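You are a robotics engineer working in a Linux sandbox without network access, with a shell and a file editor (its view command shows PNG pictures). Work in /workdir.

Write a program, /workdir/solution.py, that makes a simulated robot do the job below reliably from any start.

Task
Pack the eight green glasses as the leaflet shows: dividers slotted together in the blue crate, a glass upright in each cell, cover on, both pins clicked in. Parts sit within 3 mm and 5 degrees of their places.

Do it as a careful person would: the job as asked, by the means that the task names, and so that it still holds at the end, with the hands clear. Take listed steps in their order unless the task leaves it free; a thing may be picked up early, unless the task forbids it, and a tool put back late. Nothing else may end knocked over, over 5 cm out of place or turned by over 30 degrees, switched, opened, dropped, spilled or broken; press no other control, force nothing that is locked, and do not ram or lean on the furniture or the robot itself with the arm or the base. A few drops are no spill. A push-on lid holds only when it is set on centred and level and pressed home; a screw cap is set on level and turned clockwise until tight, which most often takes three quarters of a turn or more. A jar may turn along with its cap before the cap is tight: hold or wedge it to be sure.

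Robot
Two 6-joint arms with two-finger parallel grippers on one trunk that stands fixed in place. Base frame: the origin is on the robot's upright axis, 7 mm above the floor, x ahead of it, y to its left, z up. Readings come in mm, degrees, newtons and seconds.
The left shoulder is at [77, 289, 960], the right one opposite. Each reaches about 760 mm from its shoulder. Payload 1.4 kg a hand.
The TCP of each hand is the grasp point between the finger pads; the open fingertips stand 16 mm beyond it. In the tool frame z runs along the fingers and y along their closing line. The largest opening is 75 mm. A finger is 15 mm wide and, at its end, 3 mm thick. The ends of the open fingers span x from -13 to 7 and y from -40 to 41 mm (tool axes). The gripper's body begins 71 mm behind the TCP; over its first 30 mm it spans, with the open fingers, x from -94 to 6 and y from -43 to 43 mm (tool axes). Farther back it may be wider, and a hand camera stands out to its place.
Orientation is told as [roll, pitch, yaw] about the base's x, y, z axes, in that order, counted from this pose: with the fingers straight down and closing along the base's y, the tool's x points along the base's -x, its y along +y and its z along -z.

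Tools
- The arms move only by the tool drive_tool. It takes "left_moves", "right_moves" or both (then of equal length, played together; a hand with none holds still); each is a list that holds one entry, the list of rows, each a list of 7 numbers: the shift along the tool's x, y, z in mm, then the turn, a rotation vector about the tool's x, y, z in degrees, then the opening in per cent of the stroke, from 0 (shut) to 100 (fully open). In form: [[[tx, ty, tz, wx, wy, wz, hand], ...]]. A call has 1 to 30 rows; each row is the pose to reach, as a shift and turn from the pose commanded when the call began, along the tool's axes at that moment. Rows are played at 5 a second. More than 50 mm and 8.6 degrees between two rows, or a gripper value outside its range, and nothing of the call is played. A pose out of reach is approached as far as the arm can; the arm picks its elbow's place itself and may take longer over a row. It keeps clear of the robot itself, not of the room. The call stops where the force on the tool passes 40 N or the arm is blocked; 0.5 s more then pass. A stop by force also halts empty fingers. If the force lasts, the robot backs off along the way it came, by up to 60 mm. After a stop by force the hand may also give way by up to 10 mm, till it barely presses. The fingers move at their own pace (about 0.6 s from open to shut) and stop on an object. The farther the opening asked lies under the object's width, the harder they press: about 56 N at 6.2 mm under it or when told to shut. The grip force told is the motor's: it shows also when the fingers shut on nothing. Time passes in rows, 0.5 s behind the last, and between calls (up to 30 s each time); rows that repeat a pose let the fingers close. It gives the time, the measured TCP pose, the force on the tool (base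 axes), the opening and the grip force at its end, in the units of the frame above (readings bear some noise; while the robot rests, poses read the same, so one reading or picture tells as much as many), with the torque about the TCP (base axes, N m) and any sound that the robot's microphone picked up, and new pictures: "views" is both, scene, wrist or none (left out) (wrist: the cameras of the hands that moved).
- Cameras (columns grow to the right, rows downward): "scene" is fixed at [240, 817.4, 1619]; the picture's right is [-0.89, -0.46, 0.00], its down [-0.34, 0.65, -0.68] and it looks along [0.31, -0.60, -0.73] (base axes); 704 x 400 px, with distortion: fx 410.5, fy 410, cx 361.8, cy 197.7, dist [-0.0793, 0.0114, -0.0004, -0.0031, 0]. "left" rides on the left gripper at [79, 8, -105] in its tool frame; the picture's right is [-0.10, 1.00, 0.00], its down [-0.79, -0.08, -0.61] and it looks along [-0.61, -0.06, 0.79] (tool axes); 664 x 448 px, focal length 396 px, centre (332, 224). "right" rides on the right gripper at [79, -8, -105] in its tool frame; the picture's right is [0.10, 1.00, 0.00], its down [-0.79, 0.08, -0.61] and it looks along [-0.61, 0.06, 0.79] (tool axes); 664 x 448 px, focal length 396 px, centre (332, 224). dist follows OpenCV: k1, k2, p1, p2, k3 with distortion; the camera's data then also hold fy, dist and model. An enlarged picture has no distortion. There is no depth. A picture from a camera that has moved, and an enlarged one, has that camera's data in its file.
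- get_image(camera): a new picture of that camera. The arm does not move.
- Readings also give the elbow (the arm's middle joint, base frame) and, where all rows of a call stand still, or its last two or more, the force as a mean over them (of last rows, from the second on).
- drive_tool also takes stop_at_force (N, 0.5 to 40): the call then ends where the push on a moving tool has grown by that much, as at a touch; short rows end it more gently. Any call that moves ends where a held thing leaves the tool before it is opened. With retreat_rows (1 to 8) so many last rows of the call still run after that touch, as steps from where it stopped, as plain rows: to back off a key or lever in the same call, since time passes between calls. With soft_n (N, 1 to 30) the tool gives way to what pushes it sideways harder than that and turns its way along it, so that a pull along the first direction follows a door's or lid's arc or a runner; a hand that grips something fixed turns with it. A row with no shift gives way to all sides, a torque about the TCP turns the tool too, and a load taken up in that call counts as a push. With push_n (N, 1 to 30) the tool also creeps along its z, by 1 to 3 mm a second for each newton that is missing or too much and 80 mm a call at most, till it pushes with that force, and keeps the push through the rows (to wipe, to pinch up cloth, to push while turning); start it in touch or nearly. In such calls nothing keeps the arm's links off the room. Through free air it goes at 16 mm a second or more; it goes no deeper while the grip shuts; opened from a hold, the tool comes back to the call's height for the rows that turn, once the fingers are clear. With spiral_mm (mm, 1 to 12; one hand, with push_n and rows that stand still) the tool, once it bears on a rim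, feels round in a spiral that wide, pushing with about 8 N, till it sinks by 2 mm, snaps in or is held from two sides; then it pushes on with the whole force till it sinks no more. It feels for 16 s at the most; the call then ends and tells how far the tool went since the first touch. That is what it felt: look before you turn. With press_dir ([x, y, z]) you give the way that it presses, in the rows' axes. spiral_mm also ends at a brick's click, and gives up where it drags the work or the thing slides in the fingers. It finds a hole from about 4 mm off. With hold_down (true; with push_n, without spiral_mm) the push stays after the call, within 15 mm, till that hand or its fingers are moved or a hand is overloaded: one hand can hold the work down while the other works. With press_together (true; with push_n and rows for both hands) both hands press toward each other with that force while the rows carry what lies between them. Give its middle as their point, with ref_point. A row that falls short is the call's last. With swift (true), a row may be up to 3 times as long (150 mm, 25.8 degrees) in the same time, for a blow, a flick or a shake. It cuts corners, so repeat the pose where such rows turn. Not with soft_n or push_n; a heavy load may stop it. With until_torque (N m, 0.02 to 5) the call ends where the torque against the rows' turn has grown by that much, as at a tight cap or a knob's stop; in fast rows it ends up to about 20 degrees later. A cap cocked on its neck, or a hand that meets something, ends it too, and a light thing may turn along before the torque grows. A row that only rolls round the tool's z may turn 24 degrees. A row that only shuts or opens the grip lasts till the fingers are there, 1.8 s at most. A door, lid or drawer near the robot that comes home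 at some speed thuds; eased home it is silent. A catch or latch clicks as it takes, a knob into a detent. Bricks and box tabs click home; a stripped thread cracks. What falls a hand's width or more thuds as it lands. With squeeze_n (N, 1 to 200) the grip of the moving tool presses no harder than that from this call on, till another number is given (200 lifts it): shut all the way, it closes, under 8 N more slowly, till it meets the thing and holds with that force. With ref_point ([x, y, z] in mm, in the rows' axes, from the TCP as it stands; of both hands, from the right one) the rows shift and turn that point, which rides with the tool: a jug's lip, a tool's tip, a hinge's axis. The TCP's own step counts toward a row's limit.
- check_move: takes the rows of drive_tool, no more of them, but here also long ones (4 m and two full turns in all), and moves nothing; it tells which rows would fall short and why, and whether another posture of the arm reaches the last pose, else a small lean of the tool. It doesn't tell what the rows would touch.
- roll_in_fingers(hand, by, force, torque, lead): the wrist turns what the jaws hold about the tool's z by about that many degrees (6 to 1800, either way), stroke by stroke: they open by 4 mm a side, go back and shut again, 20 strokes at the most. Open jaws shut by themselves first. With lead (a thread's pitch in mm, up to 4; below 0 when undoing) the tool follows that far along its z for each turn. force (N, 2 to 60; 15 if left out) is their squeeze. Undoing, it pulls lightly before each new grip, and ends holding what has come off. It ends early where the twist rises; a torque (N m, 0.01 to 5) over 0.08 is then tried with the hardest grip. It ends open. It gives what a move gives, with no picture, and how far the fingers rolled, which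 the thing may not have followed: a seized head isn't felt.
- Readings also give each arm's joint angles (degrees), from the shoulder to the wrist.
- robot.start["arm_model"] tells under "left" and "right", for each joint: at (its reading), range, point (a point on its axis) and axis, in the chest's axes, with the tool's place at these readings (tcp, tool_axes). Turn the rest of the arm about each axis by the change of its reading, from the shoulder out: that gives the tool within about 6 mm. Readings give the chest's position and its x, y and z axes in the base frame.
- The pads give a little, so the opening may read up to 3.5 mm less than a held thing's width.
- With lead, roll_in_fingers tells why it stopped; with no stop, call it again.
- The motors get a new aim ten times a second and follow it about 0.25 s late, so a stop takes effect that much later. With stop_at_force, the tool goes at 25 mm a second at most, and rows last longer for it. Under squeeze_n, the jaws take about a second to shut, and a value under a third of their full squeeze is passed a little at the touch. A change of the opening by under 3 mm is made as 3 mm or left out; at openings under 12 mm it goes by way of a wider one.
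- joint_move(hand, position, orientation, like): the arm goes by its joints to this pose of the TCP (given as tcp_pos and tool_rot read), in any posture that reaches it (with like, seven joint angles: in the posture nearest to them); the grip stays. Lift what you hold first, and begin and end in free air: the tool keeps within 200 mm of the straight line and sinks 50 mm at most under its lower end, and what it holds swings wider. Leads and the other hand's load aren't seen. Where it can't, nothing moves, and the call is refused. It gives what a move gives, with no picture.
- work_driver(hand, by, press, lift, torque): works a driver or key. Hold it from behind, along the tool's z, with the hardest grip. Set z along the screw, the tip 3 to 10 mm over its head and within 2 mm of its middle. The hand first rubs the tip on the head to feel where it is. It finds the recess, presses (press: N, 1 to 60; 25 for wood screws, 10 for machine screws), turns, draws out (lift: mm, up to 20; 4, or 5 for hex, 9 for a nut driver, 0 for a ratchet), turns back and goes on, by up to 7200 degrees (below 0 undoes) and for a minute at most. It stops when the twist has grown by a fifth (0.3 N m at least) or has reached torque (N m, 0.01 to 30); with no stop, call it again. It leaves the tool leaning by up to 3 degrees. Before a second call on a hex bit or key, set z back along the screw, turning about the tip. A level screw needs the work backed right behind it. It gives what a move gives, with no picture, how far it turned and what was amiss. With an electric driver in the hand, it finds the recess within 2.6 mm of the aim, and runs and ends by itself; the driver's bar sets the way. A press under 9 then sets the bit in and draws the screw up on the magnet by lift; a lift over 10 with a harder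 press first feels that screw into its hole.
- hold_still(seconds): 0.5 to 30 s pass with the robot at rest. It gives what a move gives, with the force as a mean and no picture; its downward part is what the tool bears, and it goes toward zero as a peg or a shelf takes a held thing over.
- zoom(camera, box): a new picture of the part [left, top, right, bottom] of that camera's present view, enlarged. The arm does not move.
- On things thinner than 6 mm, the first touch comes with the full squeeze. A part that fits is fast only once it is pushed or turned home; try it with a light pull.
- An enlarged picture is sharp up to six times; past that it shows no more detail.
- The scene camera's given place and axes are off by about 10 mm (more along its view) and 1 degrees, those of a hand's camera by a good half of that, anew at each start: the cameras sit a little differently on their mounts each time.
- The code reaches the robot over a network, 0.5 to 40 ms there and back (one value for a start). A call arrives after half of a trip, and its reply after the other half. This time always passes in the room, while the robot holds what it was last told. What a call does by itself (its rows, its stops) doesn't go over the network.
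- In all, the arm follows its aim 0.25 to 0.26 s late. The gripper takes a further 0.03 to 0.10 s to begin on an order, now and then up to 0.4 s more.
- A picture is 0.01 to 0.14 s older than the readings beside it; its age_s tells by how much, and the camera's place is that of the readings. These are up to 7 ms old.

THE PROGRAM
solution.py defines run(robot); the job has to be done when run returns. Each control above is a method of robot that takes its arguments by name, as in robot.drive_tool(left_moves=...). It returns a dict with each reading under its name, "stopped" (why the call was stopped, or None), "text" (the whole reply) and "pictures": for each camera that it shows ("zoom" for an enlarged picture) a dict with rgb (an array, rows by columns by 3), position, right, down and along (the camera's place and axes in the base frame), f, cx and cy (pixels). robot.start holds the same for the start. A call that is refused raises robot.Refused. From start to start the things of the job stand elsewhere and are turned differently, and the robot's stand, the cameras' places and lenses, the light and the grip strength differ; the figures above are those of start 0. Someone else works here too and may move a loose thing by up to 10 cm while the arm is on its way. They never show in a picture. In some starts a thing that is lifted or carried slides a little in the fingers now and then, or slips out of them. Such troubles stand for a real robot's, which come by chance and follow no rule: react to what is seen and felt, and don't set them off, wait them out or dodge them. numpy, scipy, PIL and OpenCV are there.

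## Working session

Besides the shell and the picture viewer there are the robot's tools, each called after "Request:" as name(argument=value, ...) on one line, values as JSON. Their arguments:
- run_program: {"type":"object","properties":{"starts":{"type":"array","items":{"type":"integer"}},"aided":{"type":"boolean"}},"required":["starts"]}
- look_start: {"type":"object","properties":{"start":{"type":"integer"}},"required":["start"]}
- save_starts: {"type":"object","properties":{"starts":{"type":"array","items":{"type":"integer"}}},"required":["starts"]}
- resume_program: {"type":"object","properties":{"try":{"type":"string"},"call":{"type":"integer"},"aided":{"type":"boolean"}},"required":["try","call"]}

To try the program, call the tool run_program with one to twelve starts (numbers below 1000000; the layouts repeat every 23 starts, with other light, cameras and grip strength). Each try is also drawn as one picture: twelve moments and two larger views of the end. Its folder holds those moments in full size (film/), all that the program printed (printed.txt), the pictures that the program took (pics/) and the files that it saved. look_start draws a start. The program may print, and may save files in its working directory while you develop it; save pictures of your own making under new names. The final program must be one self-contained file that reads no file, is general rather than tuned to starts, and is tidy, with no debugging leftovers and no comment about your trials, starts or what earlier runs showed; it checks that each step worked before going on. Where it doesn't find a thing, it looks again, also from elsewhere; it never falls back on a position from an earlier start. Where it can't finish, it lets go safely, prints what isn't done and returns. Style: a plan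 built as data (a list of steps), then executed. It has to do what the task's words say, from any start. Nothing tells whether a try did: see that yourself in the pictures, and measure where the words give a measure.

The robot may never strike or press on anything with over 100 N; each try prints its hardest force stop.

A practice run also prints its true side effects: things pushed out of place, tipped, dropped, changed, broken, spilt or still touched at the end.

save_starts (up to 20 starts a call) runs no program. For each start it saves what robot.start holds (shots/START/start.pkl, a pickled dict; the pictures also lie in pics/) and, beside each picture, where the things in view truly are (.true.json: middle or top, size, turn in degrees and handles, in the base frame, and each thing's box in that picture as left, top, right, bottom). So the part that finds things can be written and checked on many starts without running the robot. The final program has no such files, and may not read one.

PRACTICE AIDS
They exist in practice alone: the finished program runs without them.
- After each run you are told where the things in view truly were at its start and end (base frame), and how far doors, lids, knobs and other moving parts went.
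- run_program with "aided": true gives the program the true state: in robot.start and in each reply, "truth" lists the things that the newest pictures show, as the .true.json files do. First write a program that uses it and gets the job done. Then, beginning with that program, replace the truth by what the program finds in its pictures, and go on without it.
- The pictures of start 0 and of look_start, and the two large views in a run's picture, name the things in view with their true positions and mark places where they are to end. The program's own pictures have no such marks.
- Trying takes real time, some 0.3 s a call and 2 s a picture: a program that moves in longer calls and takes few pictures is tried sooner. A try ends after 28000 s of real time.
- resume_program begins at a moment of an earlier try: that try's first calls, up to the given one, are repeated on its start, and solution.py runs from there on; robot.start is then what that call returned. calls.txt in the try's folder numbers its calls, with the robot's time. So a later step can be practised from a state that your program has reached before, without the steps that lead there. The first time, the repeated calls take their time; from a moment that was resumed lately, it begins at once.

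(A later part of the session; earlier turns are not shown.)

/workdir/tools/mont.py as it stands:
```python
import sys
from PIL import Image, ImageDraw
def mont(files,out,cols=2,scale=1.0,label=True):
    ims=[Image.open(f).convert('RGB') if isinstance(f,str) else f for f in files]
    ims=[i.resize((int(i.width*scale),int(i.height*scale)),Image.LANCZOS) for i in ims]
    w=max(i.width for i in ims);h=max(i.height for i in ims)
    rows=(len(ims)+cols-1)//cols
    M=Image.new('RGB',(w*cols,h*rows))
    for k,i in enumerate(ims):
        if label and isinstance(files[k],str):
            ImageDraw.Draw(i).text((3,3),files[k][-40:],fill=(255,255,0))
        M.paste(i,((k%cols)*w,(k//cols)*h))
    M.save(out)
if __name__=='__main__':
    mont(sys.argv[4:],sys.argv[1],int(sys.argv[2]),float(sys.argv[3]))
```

View /workdir/view/a.png

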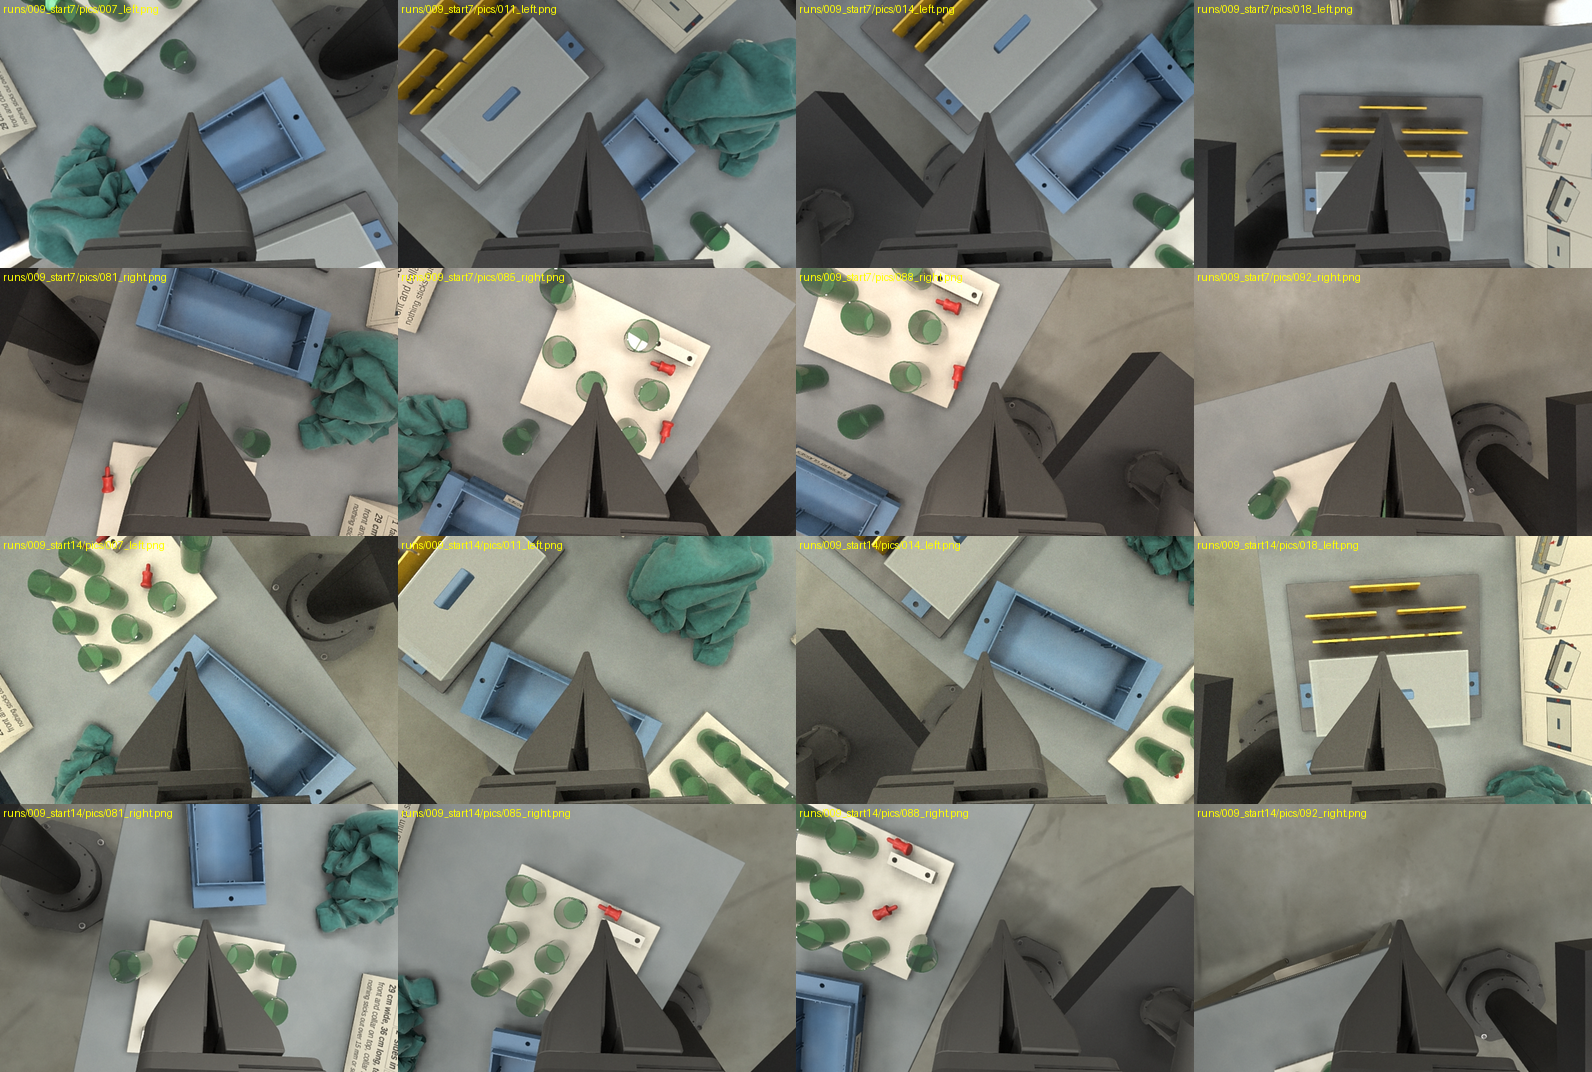

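```bash
cd /workdir && ls && cat src/a_kin.py && cat exp/rec.py
```

```text
exp
pics
runs
shots
solution.py
src
start0
tools
view
import math
import numpy as np
import cv2
from scipy import ndimage
from scipy.spatial.transform import Rotation

# ---------------------------------------------------------------- geometry

UP = np.array([0.0, 0.0, 1.0])
FINGERS_DOWN = np.diag([-1.0, 1.0, -1.0])


def unit(v):
    v = np.asarray(v, float)
    return v / (np.linalg.norm(v, axis=-1, keepdims=True) + 1e-12)


def turn(vector):
    """Rotation matrix of a rotation vector in degrees."""
    return cv2.Rodrigues(np.radians(np.asarray(vector, float)))[0]


def turn_of(matrix):
    """Rotation vector in degrees of a rotation matrix."""
    return Rotation.from_matrix(matrix[:3, :3]).as_rotvec(degrees=True)


def pose(place=(0, 0, 0), axes=None):
    frame = np.eye(4)
    frame[:3, 3] = place
    if axes is not None:
        frame[:3, :3] = axes
    return frame


def shift(x=0.0, y=0.0, z=0.0):
    return pose((x, y, z))


def spin(x=0.0, y=0.0, z=0.0):
    return pose(axes=turn((x, y, z)))


def inverse(frame):
    return pose(-frame[:3, :3].T @ frame[:3, 3], frame[:3, :3].T)


def apply(frame, points):
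    return np.asarray(points, float) @ frame[:3, :3].T + frame[:3, 3]


def wrap(angle, period=360.0):
    return (angle + period / 2) % period - period / 2


def axes_of(rpy):
    return Rotation.from_euler('xyz', rpy, degrees=True).as_matrix() @ FINGERS_DOWN


def rpy_of(frame):
    return Rotation.from_matrix(frame[:3, :3] @ FINGERS_DOWN).as_euler('xyz', degrees=True)


# ---------------------------------------------------------------- kinematics
# Joints, in degrees: bearing, shoulder, elbow, wrist pitch, wrist yaw, roll.

HANDS = ('left', 'right')
ARM_FOOT = {'left': np.array([60.0, 300.0, 960.0]), 'right': np.array([60.0, -300.0, 960.0])}
SHOULDER, UPPER_ARM, FOREARM, WRIST, TOOL_SIDE, TOOL_LENGTH = 20.0, 264.0, 252.24, 74.0, 44.0, 166.3
ELBOW_BEND = 13.76
JOINT_LOW = np.array([-148.0, -88.0, 2.0, -88.0, -88.0, -118.0])
JOINT_HIGH = np.array([148.0, 118.0, 175.0, 88.0, 88.0, 118.0])


def chain(hand, q):
    """Tool pose, a point on each joint's axis and the axes themselves."""
    a, s, e, p, w, r = np.radians(q)
    out = np.array([math.cos(a), math.sin(a), 0.0])
    side = np.array([-out[1], out[0], 0.0])

    def link(angle):
        return out * math.sin(angle) + UP * math.cos(angle)

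    shoulder = ARM_FOOT[hand] + SHOULDER * out
    elbow = shoulder + UPPER_ARM * link(s)
    wrist = elbow + FOREARM * link(s + e - math.radians(ELBOW_BEND))
    along, across = link(s + e + p), link(s + e + p + math.pi / 2)
    palm = wrist + WRIST * along
    z = along * math.cos(w) - side * math.sin(w)
    y = side * math.cos(w) + along * math.sin(w)
    x, y = across * math.cos(r) + y * math.sin(r), y * math.cos(r) - across * math.sin(r)
    tool = pose(palm + TOOL_SIDE * x + TOOL_LENGTH * z, np.array([x, y, z]).T)
    return (tool, np.array([ARM_FOOT[hand], shoulder, elbow, wrist, palm, palm]),
            np.array([UP, side, side, side, across, z]))


def forward(hand, q):
    return chain(hand, q)[0]


def backward(hand, tools):
    """Joints for one or many tool poses, and the room (degrees) left to the nearest limit."""
    x, y, z, place = (tools[..., :3, k] for k in range(4))
    palm = place - TOOL_SIDE * x - TOOL_LENGTH * z - ARM_FOOT[hand]
    a = np.arctan2(palm[..., 1], palm[..., 0])
    c, s = np.cos(a), np.sin(a)
    pitch = np.arctan2(z[..., 0] * c + z[..., 1] * s, z[..., 2]) % (2 * np.pi)
    w = np.arcsin(np.clip(z[..., 0] * s - z[..., 1] * c, -1, 1))
    r = np.arctan2(x[..., 1] * c - x[..., 0] * s, y[..., 1] * c - y[..., 0] * s)
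    out = np.hypot(palm[..., 0], palm[..., 1]) - SHOULDER - WRIST * np.sin(pitch)
    high = palm[..., 2] - WRIST * np.cos(pitch)
    cosine = (out ** 2 + high ** 2 - UPPER_ARM ** 2 - FOREARM ** 2) / (2 * UPPER_ARM * FOREARM)
    bend = np.arccos(np.clip(cosine, -1, 1))
    shoulder = np.arctan2(out, high) - np.arctan2(FOREARM * np.sin(bend), UPPER_ARM + FOREARM * np.cos(bend))
    elbow = bend + math.radians(ELBOW_BEND)
    q = np.degrees(np.stack([a, shoulder, elbow, pitch - shoulder - elbow, w, r], -1))
    room = np.minimum(q - JOINT_LOW, JOINT_HIGH - q).min(-1)
    stretch = np.where(cosine < 1, np.degrees(bend), (1 - cosine) * 100) - 14.0
    return q, np.minimum(room, stretch)

import pickle, time
class Rec:
    """records calls"""
    def __init__(s,robot):
        s.r=robot; s.log=[('start',{},s.strip(robot.start))]; s.start=robot.start; s.Refused=robot.Refused; s.last=robot.start
    def strip(s,r):
        d={k:v for k,v in r.items() if k!='pictures'}
        d['pictures']={c:{k:v for k,v in p.items() if k!='rgb'} for c,p in (r.get('pictures') or {}).items()}
        return d
    def __getattr__(s,name):
        def f(**kw):
            t=time.time()
            try: r=getattr(s.r,name)(**kw)
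            except s.Refused as e:
                s.log.append((name,kw,{'refused':str(e)})); raise
            d=s.strip(r); d['wall']=time.time()-t
            s.log.append((name,kw,d))
            if 'left_tcp_pos' in r or 'right_tcp_pos' in r: s.last={**s.last,**r}
            return r
        return f
    def save(s,extra=None):
        pickle.dump(s.log,open('log.pkl','wb'))
        if extra is not None: pickle.dump(extra,open('extra.pkl','wb'))
np.set_printoptions(precision=2,suppress=True,linewidth=200)
def reading(r,h): return pose(r[h+'_tcp_pos'],axes_of(r[h+'_tool_rot']))
def jm(R,h,T):
    try:
        r=R.joint_move(hand=h,position=[float(x) for x in T[:3,3]],orientation=[float(x) for x in rpy_of(T)])
    except R.Refused as e:
        print('refused',e,backward(h,T)); return None
    M=reading(r,h); print('jm',h,'t',r['time_s'],'wall %.1f'%R.log[-1][2]['wall'],'err',M[:3,3]-T[:3,3],'dq',backward(h,M)[0]-backward(h,T)[0],r['stopped'],r[h+'_ft_force'])
    return r
def P(x,y,z,r=0,p=0,w=0): return pose((x,y,z),axes_of((r,p,w)))
def run(robot):
    R=Rec(robot)
    import sys,traceback
    old=sys.stdout; sys.stdout=open('out.txt','w')
    try: main(R)
    except Exception: traceback.print_exc(file=sys.stdout); traceback.print_exc(file=old)
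    finally: R.save(); sys.stdout.close(); sys.stdout=old
MOUNT={'left':pose((78.8,6.5,-104.8),np.array([[-0.0973,0.9953,0],[-0.7871,-0.077,-0.612],[-0.6091,-0.0596,0.7909]]).T),
       'right':pose((79.5,-7.5,-105.5),np.array([[0.0973,0.9953,0],[-0.7871,0.077,-0.612],[-0.6091,0.0596,0.7909]]).T)}
def truth(r,name): return [t for t in r['truth'] if name in t['name']]
def tool_axes(h,target,lean,side,roll):
    d=np.asarray(target,float)-ARM_FOOT[h]; a=np.degrees(np.arctan2(d[1],d[0]))
    return turn((0,0,a))@turn((0,-lean,0))@turn((side,0,0))@turn((0,0,roll))@FINGERS_DOWN
def rand_view(h,target,rng,dist=(230,380),zmin=850,px=(332,150)):
    for k in range(5000):
        A=tool_axes(h,target,rng.uniform(-25,45),rng.uniform(-30,30),rng.uniform(-110,110))
        ray=A@MOUNT[h][:3,:3]@unit([(px[0]-332)/396.5,(px[1]-224)/396.5,1])
        c=np.asarray(target)-ray*rng.uniform(*dist)
        T=pose(c-A@MOUNT[h][:3,3],A)
        q,room=backward(h,T)
        if room>3 and T[2,3]>zmin and ray[2]<-0.5 and 270<T[0,3]<560: return T

def camT(p): return pose(p['position'],np.array([p['right'],p['down'],p['along']]).T)
def proj(p,X):
    c=apply(inverse(camT(p)),X); return c[...,:2]/c[...,2:]*p['f']+[p['cx'],p['cy']]
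def zoomat(R,h,uv,k):
    w,hh=664/k,448/k
    l=float(np.clip(uv[0]-w/2,0,664-w)); t=float(np.clip(uv[1]-hh/2,0,448-hh))
    return R.zoom(camera=h,box=[l,t,l+w,t+hh])['pictures']['zoom']
def view(h,target,dist,lean,side,roll,px=(332,110)):
    A=tool_axes(h,target,lean,side,roll)
    ray=A@MOUNT[h][:3,:3]@unit([(px[0]-332)/396.5,(px[1]-224)/396.5,1])
    return pose(np.asarray(target)-ray*dist-A@MOUNT[h][:3,3],A)
def plan_view(h,target,dist,direction,qnow,px=(332,130),zmin=850,rng=None):
    best=None
    ray=MOUNT[h][:3,:3]@unit([(px[0]-332)/396.5,(px[1]-224)/396.5,1])
    for off,az in [(0,0)]+[(o,a) for o in (12,24,36) for a in range(0,360,45)]:
        d=turn(off*np.array([np.cos(np.radians(az)),np.sin(np.radians(az)),0]))@unit(direction)
        A0=Rotation.align_vectors([-d],[ray])[0].as_matrix()
        for roll in range(0,360,15):
            A=turn(d*roll)@A0
            T=pose(np.asarray(target)+d*dist-A@MOUNT[h][:3,3],A)
            q,room=backward(h,T)
            X=apply(T,[(0,0,16),(-94,40,-71),(-94,-40,-71),(110,0,-130),(-44,0,-166)])
            if room>4 and X[:,2].min()>zmin-16 and not ((X[:,0]<175)&(X[:,2]<960)).any() and X[:,0].max()<560 and X[:,0].min()>130:
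                c=off+.05*np.abs(q-qnow).max()+(rng.uniform(0,10) if rng else 0)
                if best is None or c<best[0]: best=(c,T)
```

```bash
cd /workdir && cat tools/crate_fit.py && cat tools/data.py && cat tools/arm_id1.py && cat exp/e6.py
```

```text
from data import *
PAR=dict(L=165.5,W=67.5,fz=36.,fb=22.,ix=126.5,iy=58.5,top=46.,lip=2.,floor=4.,hx=150.,hr=4.2,ox=135.5)
def model(P,step=4.):
    g=type('P',(),P); pts=[];tan=[];bri=[];ids=[]
    def line(a,b,bright,n,id):
        a=np.array(a,float);b=np.array(b,float)
        for t in (np.arange(n)+.5)/n:
            for sx in (1,-1):
                for sy in (1,-1):
                    s=np.array([sx,sy,1]); pts.append((a+(b-a)*t)*s); tan.append(unit(b-a)*s); bri.append(np.array(bright)*s); ids.append(id)
    line((g.L,0,g.fz),(g.L,g.W-2,g.fz),(-1,0,0),14,0)
    line((g.ox+2,g.W,g.fz),(g.L-2,g.W,g.fz),(0,-1,0),7,1)
    line((g.L,0,g.fb),(g.L,g.W-2,g.fb),(0,0,-1),8,2)
    line((g.ox+2,g.W,g.fb),(g.L-2,g.W,g.fb),(0,0,-1),4,3)
    line((g.L,g.W,g.fb+2),(g.L,g.W,g.fz-2),(0,0,0),2,4)
    line((g.ix,8,g.top),(g.ix,g.iy-2,g.top),(1,0,0),9,5)
    line((8,g.iy,g.top),(56,g.iy,g.top),(0,1,0),9,6); line((72,g.iy,g.top),(124,g.iy,g.top),(0,1,0),9,6)
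    line((g.ix,10,g.floor),(g.ix,g.iy-6,g.floor),(-1,0,0),6,7)
    line((10,g.iy,g.floor),(54,g.iy,g.floor),(0,-1,0),6,8); line((74,g.iy,g.floor),(120,g.iy,g.floor),(0,-1,0),6,8)
    line((g.ix+g.lip,0,g.top),(g.ix+g.lip,g.iy-2,g.top),(-1,0,0),6,9)
    line((0,g.iy+g.lip,g.top),(124,g.iy+g.lip,g.top),(0,-1,0),12,10)
    for a in np.radians((np.arange(6)+.5)*30):
        c=np.array([g.hx+g.hr*np.cos(a),g.hr*np.sin(a),g.fz]);t=np.array([-np.sin(a),np.cos(a),0])*.01
        line(c-t,c+t,(np.cos(a),np.sin(a),0),1,11)
    B=[]
    for s in (1,-1):
        for lo,hi in (((g.ix,-g.W,g.fb),(g.L,g.W,g.fz)),((g.ix,-g.W,0),(g.ox,g.W,g.fz)),((-g.ox,g.iy,0),(g.ox,g.W,g.fz)),
                      ((g.ix,-g.iy-2,0),(g.ix+g.lip,g.iy+2,g.top)),((-g.ix-2,g.iy,0),(g.ix+2,g.iy+g.lip,g.top))):
            a=np.array(lo)*[s,s,1];b=np.array(hi)*[s,s,1];B.append((np.minimum(a,b),np.maximum(a,b)))
    return np.array(pts),np.array(tan),np.array(bri),np.array(ids),np.array(B)
def hidden(pts,eye,B,skip=.8):
    d=unit(eye-pts); d=np.where(abs(d)<1e-9,1e-9,d)
    t0=(B[None,:,0]+.05-pts[:,None])/d[:,None];t1=(B[None,:,1]-.05-pts[:,None])/d[:,None]
    n=np.minimum(t0,t1).max(-1);f=np.maximum(t0,t1).min(-1)
    return ((f>np.maximum(n,0)+.1)).any(1)
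def fingers(im):
    pass
def prep(im):
    f=im.astype(np.float32); 
    return f
def measure(img,p,T,M,r,mask):
    pts,tan,bri,ids,B=M
    uv=pj(p,T,pts); t=unit(pj(p,T,pts+tan*.1)-uv); n=np.stack([-t[:,1],t[:,0]],1)
    pol=np.sign(((pj(p,T,pts+bri*.1)-uv)*n).sum(1))
    ok=~hidden(pts,inverse(T)[:3,3],B)&(uv[:,0]>3)&(uv[:,0]<660)&(uv[:,1]>3)&(uv[:,1]<444)
    ok&=mask[np.clip(uv[:,1].astype(int),0,447),np.clip(uv[:,0].astype(int),0,663)]==0
    s=np.arange(-r-1.5,r+1.51,.5)
    prof=0
    for k in (-1.5,0,1.5):
        xy=(uv[:,None]+n[:,None]*s[None,:,None]+t[:,None]*k).astype(np.float32)
        prof=prof+cv2.remap(img,xy[...,0],xy[...,1],cv2.INTER_LINEAR,borderMode=cv2.BORDER_REPLICATE)/3
    d=prof[:,3:]-prof[:,:-3]; s=(s[3:]+s[:-3])/2
    mag=np.linalg.norm(d,axis=2)
    sil=np.isin(ids,(0,1,2,3,4))
    mag=np.where((d.sum(2)*pol[:,None]<0)&~sil[:,None],0,mag)
    pk=(mag[:,1:-1]>=mag[:,:-2])&(mag[:,1:-1]>mag[:,2:])
    sc=np.where(pk,np.sqrt(mag[:,1:-1])*np.exp(-.5*(s[1:-1]/r)**2),0)
    k=sc.argmax(1)+1; i=np.arange(len(k))
    a,b,c=mag[i,k-1],mag[i,k],mag[i,k+1]
    off=s[k]+.25*(a-c)/np.minimum(a-2*b+c,-1e-6)
    good=ok&(b>7)&(sc.max(1)>0)
    return uv+n*off[:,None],n,good,ok
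def jac(p,T,X,n):
    c=apply(T,X); g=np.concatenate([n*p['f']/c[:,2:],-(n*c[:,:2]).sum(1,keepdims=True)*p['f']/c[:,2:]**2],1)@T[:3,:3]
    return np.concatenate([g,np.cross(X,g)*np.pi/180],1)
def delta(x): return pose(x[:3],turn(x[3:]))
def track(img,p,T,M,mask,rs=(14,10,6,4,2.5,2)):
    for r in rs:
        y,n,good,ok=measure(img,p,T,M,r,mask)
        for it in range(4):
            e=((y-pj(p,T,M[0]))*n).sum(1)[good]; J=jac(p,T,M[0][good],n[good])
            w=1/(1+(e/(r*.25))**2)**2
            H=(J.T*w)@J+np.eye(6)*.01
            T=T@delta(np.linalg.solve(H,(J.T*w)@e))
    return T,(abs(e)<.7).sum()/ok.sum(),(y,n,good,ok),H
def blue(im):
    f=cv2.GaussianBlur(im.astype(np.float32),(0,0),1.2); return np.log((f[...,2]+8)/(f[...,0]+8)),np.log((f[...,2]+8)/(f[...,1]+8))
def fmask(ds):
    st=np.stack([rgb(d) for d in ds]).astype(np.float32)
    v=st.max(3); m=(np.percentile(v,85,axis=0)<115)|(np.percentile(st[...,2]-st[...,0],90,axis=0)-np.percentile(st[...,2]-st[...,0],10,axis=0)<12)
    m[:130]=0
    m=cv2.morphologyEx(m.astype(np.uint8),cv2.MORPH_OPEN,np.ones((3,3)))
    return cv2.dilate(m,np.ones((11,11)))
def coarse(im,p,T,M,mask):
    b,g=blue(im); m=((b>.36)&(g>.12)).astype(np.float32)-.4; m[mask>0]=0
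    t=np.zeros(m.shape,np.float32)
    X=np.array([[sx*a,sy*67.5,z] for sx in (1,-1) for sy in (1,-1) for a,z in ((165.5,36),(165.5,22),(135,0))])
    cv2.fillConvexPoly(t,cv2.convexHull(pj(p,T,X).astype(np.int32)),1)
    r=cv2.matchTemplate(cv2.copyMakeBorder(m,70,70,70,70,cv2.BORDER_CONSTANT),t,cv2.TM_CCORR)
    k=np.array(cv2.minMaxLoc(r)[3])-70
    return spin(-np.degrees(k[1]/p['f']),np.degrees(k[0]/p['f']),0)@T
def draw(im,p,T,M,ok,z=2):
    v=cv2.resize(im,None,fx=z,fy=z,interpolation=cv2.INTER_CUBIC)
    for u in pj(p,T,M[0])[ok]: cv2.circle(v,tuple(int(round(a)) for a in (u+.5)*z-.5),1,(255,0,0),-1)
    return Image.fromarray(v)
if __name__=='__main__':
    M=model(PAR); res=[]; ims=[]
    for run in sorted(glob.glob('runs/005_*')):
        log,ds=load(run); t=[t for t in log[0][2]['truth'] if 'blue glass crate' in t['name']][0]
        C=pose(np.array(t['centre'])-[0,0,23],turn((0,0,t['yaw'])))
        for h in HANDS:
            dd=[d for d in ds if d['cam']==h and d['i']>0 and os.path.exists(d['file'])]
            mask=fmask(dd); sc=[]
            for d in dd:
                im=rgb(d); T0=coarse(im,d['p'],inverse(camT(d['p']))@C,M,mask); img=prep(im)
                T,q,m,H=max((track(img,d['p'],pose(T0[:3,3]*k,T0[:3,:3]),M,mask) for k in (.96,1,1.04)),key=lambda a:a[1])
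                res.append(dict(run=run,h=h,d=d,T=T,q=q,C=C,mask=mask)); sc.append(q)
                if len(ims)<4 and d['i']%7==0: ims.append(draw(im,d['p'],T,M,m[3],1))
            print(run,h,len(dd),np.percentile(sc,[0,10,50,90]))
    pickle.dump(res,open('/tmp/res.pkl','wb')); mont(ims,'view/a.png',2)
import sys,pickle,json,glob,os
sys.path.insert(0,'/workdir/src'); sys.path.insert(0,'/workdir/tools')
from a_kin import *
from PIL import Image
from mont import mont
np.set_printoptions(precision=2,suppress=True,linewidth=200)
def load(run):
    log=pickle.load(open(run+'/log.pkl','rb')); out=[]; last={}
    F={c:sorted(glob.glob(f'{run}/pics/*_{c}.png'),key=lambda f:int(os.path.basename(f).split('_')[0])) for c in ('left','right','scene','zoom')}
    for i,(name,kw,r) in enumerate(log):
        if 'left_tcp_pos' in r or 'right_tcp_pos' in r: last={**last,**r}
        for c,p in (r.get('pictures') or {}).items():
            f=F[c].pop(0) if F[c] else ''
            out.append(dict(i=i,cam=c,of=kw.get('camera',c),file=f,p=p,state=last,truth=r.get('truth')))
    return log,out
def rgb(d): return np.array(Image.open(d['file']).convert('RGB'))
def camT(p):
    U,_,V=np.linalg.svd(np.array([p['right'],p['down'],p['along']]).T); return pose(p['position'],U@V)
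def reading(r,h): return pose(r[h+'_tcp_pos'],axes_of(r[h+'_tool_rot']))
def pj(p,T,X):
    c=apply(T,X); return c[...,:2]/c[...,2:]*p['f']+[p['cx'],p['cy']]
from crate_fit import *
from scipy.optimize import least_squares
res=pickle.load(open('/tmp/res2.pkl','rb'))
def grav(h,q):
    T,P,A=chain(h,q)
    # (mass, place, joints upto)
    items=[(1.47,(P[1]+P[2])/2,2),(0.98,(P[2]+P[3])/2,3),(0.47,P[3]+.75*(P[4]-P[3])-55*A[4],4),(0.40,P[4]+3*A[5],5),(0.7,P[4]+85*A[5],6)]
    t=np.zeros(6)
    for m,c,n in items:
        for j in range(n): t[j]+=A[j]@np.cross(c-P[j],[0,0,-9.81*m])/1000
    return t
for run in sorted(set(r['run'] for r in res)):
  log=pickle.load(open(run+'/log.pkl','rb'))
  for h in HANDS:
    rs=[r for r in res if r['run']==run and r['h']==h]
    if np.median([r['q'] for r in rs])<.7: continue
    prev=None
    for r in rs:
        r['g']=grav(h,r['j']); 
        pj_=[l for l in log[:r['d']['i']-2] if 'left_tcp_pos' in l[2]][-1]
        r['dir']=np.clip((r['j']-backward(h,reading(pj_[2],h))[0])/1,-1,1)
        kw=log[r['d']['i']-2][1]; r['lag']=backward(h,pose(kw['position'],axes_of(kw['orientation'])))[0]-r['j']
        C=np.linalg.inv(r['H'])*.6**2+np.diag([.1,.1,.1,.02,.02,.02])**2; r['W']=np.linalg.cholesky(np.linalg.inv(C)).T
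    print(run,h)
    for name,feat in (('off',lambda r:np.zeros((6,0))),('grav',lambda r:np.diag(r['g'])[:,1:5]),('dir',lambda r:np.diag(r['dir'])),('grav+dir',lambda r:np.c_[np.diag(r['g'])[:,1:5],np.diag(r['dir'])]),
         ('grav+lag',lambda r:np.c_[np.diag(r['g'])[:,1:5],np.diag(r['lag'])]),
         ('grav+gain',lambda r:np.c_[np.diag(r['g'])[:,1:5],np.diag(r['j']-[0,40,80,50,0,0])/57]),
         ('grav+sgn',lambda r:np.c_[np.diag(r['g'])[:,1:5],np.diag(np.tanh(r['g']/.05))[:,4:5]])):
        F=[feat(r) for r in rs]
        def f(x,w=True):
            o=[]
            for r,Fr in zip(rs,F):
                E=inverse(inverse(forward(h,r['j']+x[:6]+Fr@x[16:])@r['mount']@delta(x[6:12]))@r['C']@delta([*x[12:15],0,0,x[15]]))@r['T']
                e=np.r_[E[:3,3],np.degrees(cv2.Rodrigues(E[:3,:3])[0].ravel())]; o+=list(r['W']@e if w else e)
            return np.r_[o,x[:16]/[3,3,3,3,3,3,10,10,10,.7,.7,.7,.3,.3,.3,.3],x[16:]*.3] if w else np.array(o).reshape(-1,6)
        s=least_squares(f,np.zeros(16+F[0].shape[1]),loss='soft_l1',xtol=1e-3,ftol=1e-3);x=s.x
        print('  %-9s %.0f'%(name,s.cost),np.sqrt((f(x,False)**2).mean(0)),x[16:], x[:12] if name=='grav+dir' else '')
def main(R):
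    rng=np.random.default_rng(int(abs(R.start['left_tcp_pos'][0])*10))
    park={'left':P(200,500,960,0,0,50),'right':P(200,-500,960,0,0,-50)}
    for h in HANDS: jm(R,h,park[h])
    tr=R.get_image(camera='scene')
    c=np.array(truth(tr,'blue glass crate')[0]['centre'])
    def shot(h,X,dist,d,k=0,**kw):
        T=plan_view(h,X,dist,d,backward(h,reading(R.last,h))[0],**kw)
        if T is None: print('no view',h,X,dist,d); return
        if jm(R,h,T):
            R.hold_still(seconds=0.5)
            p=R.get_image(camera=h)['pictures'][h]
            if k: zoomat(R,h,proj(p,X),k)
    def grip(h,g): R.drive_tool(**{h+'_moves':[[[0,0,0,0,0,0,g]]*3]})
    def rd(m):
        a=rng.uniform(0,6.28);o=np.radians(rng.uniform(m/2,m)); return np.array([np.sin(o)*np.cos(a),np.sin(o)*np.sin(a),np.cos(o)])
    for h,s in (('left',1),('right',-1)):
        grip(h,0)
        for X in ((450,0),(540,s*250),(330,s*280),(400,s*520)): shot(h,(*X,740),440,UP,px=(332,170))
        shot(h,c,260,(-.3,s*.3,1))
        for g in (30,65,100): grip(h,g); R.get_image(camera=h)
        for k in range(9): shot(h,c,rng.uniform(240,360),rd(40),rng=rng)
        if h=='left':
            for t in truth(tr,'long div')+truth(tr,'short div')[:2]+truth(tr,'cover'):
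                shot(h,t['centre'],260,rd(35),rng=rng)
            shot(h,t['centre'],330,UP)
        else:
            G=truth(tr,'dessert'); m=np.mean([g['centre'] for g in G],0)
            for d in ((0,0,1),(-.45,.3,1),(-.3,-.45,1)): shot(h,m,350,d)
            for t in sorted(G,key=lambda t:-t['tilt'])[:3]: shot(h,t['centre'],220,rd(35),rng=rng)
            for t in truth(tr,'pin'): shot(h,t['centre'],240,rd(25),k=3,rng=rng)
        jm(R,h,park[h])
    R.get_image(camera='scene')
```

View /workdir/start0/pics/000_scene.png

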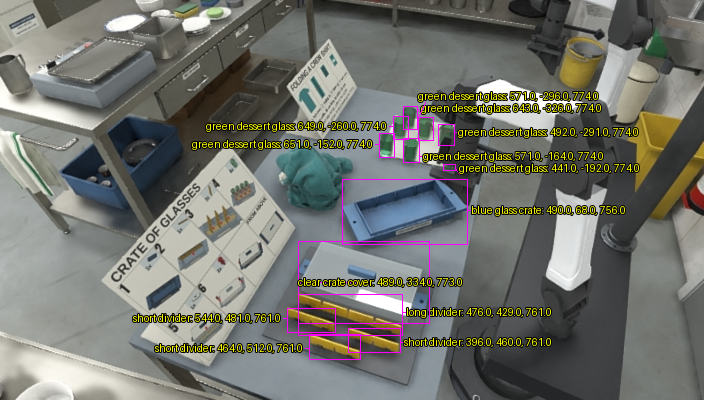

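```bash
cd /workdir && ls view runs shots shots/1 shots/1/pics 2>/dev/null | head -120; cat shots/1/pics/*scene.true.json 2>/dev/null | head -c 2500; ls runs/009_start4 runs/009_start4/pics | head -100
```

```text
runs:
002_start0
004_start0
005_start10
005_start19
005_start2
005_start3
006_start3
007_start3
008_start2
009_start1
009_start11
009_start13
009_start14
009_start15
009_start4
009_start6
009_start7

shots:
0
1
10
11
12
13
14
15
16
17
18
19
2
23
24
3
38
4
46
5
6
7
8
9

shots/1:
pics
start.pkl

shots/1/pics:
000_left.json
000_left.png
000_left.true.json
000_right.json
000_right.png
000_right.true.json
000_scene.json
000_scene.png
000_scene.true.json

view:
a.png
b.png
c.png
{"time_s": 0.0, "things": [{"name": "blue glass crate", "centre": [477.0, -85.0, 755.0], "size": [331.0, 135.0, 46.0], "yaw": 0.0, "tilt": 0, "foot_top_z": [732.0, 778.0], "box": [329, 173, 465, 222]}, {"name": "long divider", "centre": [543.0, 263.0, 760.0], "size": [252.0, 3.0, 40.0], "yaw": -7.0, "tilt": 0, "foot_top_z": [740.0, 780.0], "box": [291, 281, 418, 318]}, {"name": "short divider", "centre": [622.0, 296.0, 760.0], "size": [116.0, 3.0, 40.0], "yaw": -7.0, "tilt": 0, "foot_top_z": [740.0, 780.0], "box": [280, 297, 339, 321]}, {"name": "short divider", "centre": [473.0, 313.0, 760.0], "size": [116.0, 3.0, 40.0], "yaw": -7.0, "tilt": 0, "foot_top_z": [740.0, 780.0], "box": [356, 311, 419, 336]}, {"name": "short divider", "centre": [553.0, 346.0, 760.0], "size": [116.0, 3.0, 40.0], "yaw": -7.0, "tilt": 0, "foot_top_z": [740.0, 780.0], "box": [310, 321, 373, 347]}, {"name": "green dessert glass", "centre": [560.0, -362.0, 773.0], "size": [49.0, 47.0, 66.0], "yaw": -97.0, "tilt": 0, "foot_top_z": [740.0, 807.0], "box": [367, 124, 384, 149]}, {"name": "green dessert glass", "centre": [584.0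, -269.0, 765.0], "size": [49.0, 47.0, 66.0], "yaw": 145.0, "tilt": 0, "foot_top_z": [732.0, 799.0], "box": [356, 140, 372, 168]}, {"name": "green dessert glass", "centre": [536.0, -539.0, 773.0], "size": [49.0, 47.0, 66.0], "yaw": 131.0, "tilt": 0, "foot_top_z": [740.0, 807.0], "box": [380, 100, 395, 124]}, {"name": "green dessert glass", "centre": [461.0, -257.0, 765.0], "size": [49.0, 47.0, 66.0], "yaw": 115.0, "tilt": 0, "foot_top_z": [732.0, 799.0], "box": [398, 144, 416, 172]}, {"name": "green dessert glass", "centre": [482.0, -379.0, 773.0], "size": [49.0, 47.0, 66.0], "yaw": -119.0, "tilt": 0, "foot_top_z": [740.0, 807.0], "box": [394, 122, 409, 147]}, {"name": "green dessert glass", "centre": [451.0, -517.0, 773.0], "size": [49.0, 47.0, 66.0], "yaw": -2.0, "tilt": 0, "foot_top_z": [740.0, 807.0], "box": [406, 104, 421, 127]}, {"name": "green dessert glass", "centre": [401.0, -343.0, 773.0], "size": [49.0, 47.0, 66.0], "yaw": -97.0, "tilt": 0, "foot_top_z": [740.0, 807.0], "box": [420, 128, 437, 155]}, {"name": "green dessert glass", "centre": [392.0, -423.0, 773.0], "size": [49.0, 47.0, 66.0], "yaw": -97.0, "tilt": 0, "foot_top_z": [740.0, 807.0], "box": [423, 117, 439, 140]}, {"name": "clear crate cover", "centre": [517.0, 118.0, 773.0], "size": [331.0, 133.0, 65.0], "yaw": 5.0, "tilt": 0, "foot_top_z": [740.0, 805.0], "box": [298, 221, 450, 279]}, {"name"runs/009_start4:
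calls.txt
film
film.png
log.pkl
out.txt
pics
printed.txt
solution.py

runs/009_start4/pics:
000_left.json
000_left.png
000_right.json
000_right.png
000_scene.json
000_scene.png
003_scene.json
003_scene.png
007_left.json
007_left.png
011_left.json
011_left.png
014_left.json
014_left.png
018_left.json
018_left.png
021_left.json
021_left.png
023_left.json
023_left.png
025_left.json
025_left.png
028_left.json
028_left.png
031_left.json
031_left.png
034_left.json
034_left.png
038_left.json
038_left.png
041_left.json
041_left.png
045_left.json
045_left.png
048_left.json
048_left.png
051_left.json
051_left.png
055_left.json
055_left.png
058_left.json
058_left.png
062_left.json
062_left.png
065_left.json
065_left.png
068_left.json
068_left.png
072_left.json
072_left.png
075_left.json
075_left.png
081_right.json
081_right.png
085_right.json
085_right.png
088_right.json
088_right.png
091_right.json
091_right.png
095_right.json
095_right.png
097_right.json
097_right.png
099_right.json
099_right.png
101_right.json
101_right.png
105_right.json
105_right.png
108_right.json
108_right.png
112_right.json
112_right.png
115_right.json
115_right.png
118_right.json
118_right.png
122_right.json
122_right.png
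125_right.json
125_right.png
129_right.json
129_right.png
132_right.json
132_right.png
135_right.json
135_right.png
139_right.json
```

```bash
cd /workdir && P=runs/009_start4/pics; python tools/mont.py view/a.png 2 1.0 $P/021_left.png $P/023_left.png $P/025_left.png $P/028_left.png; ls $P | grep png | tail -22 | tr '\n' ' '; python tools/mont.py view/b.png 2 1.0 $P/062_left.png $P/065_left.png $P/072_left.png $P/075_left.png
```

```text
095_right.png 097_right.png 099_right.png 101_right.png 105_right.png 108_right.png 112_right.png 115_right.png 118_right.png 122_right.png 125_right.png 129_right.png 132_right.png 135_right.png 139_right.png 142_right.png 146_right.png 149_right.png 150_zoom.png 153_right.png 154_zoom.png 157_scene.png 
```

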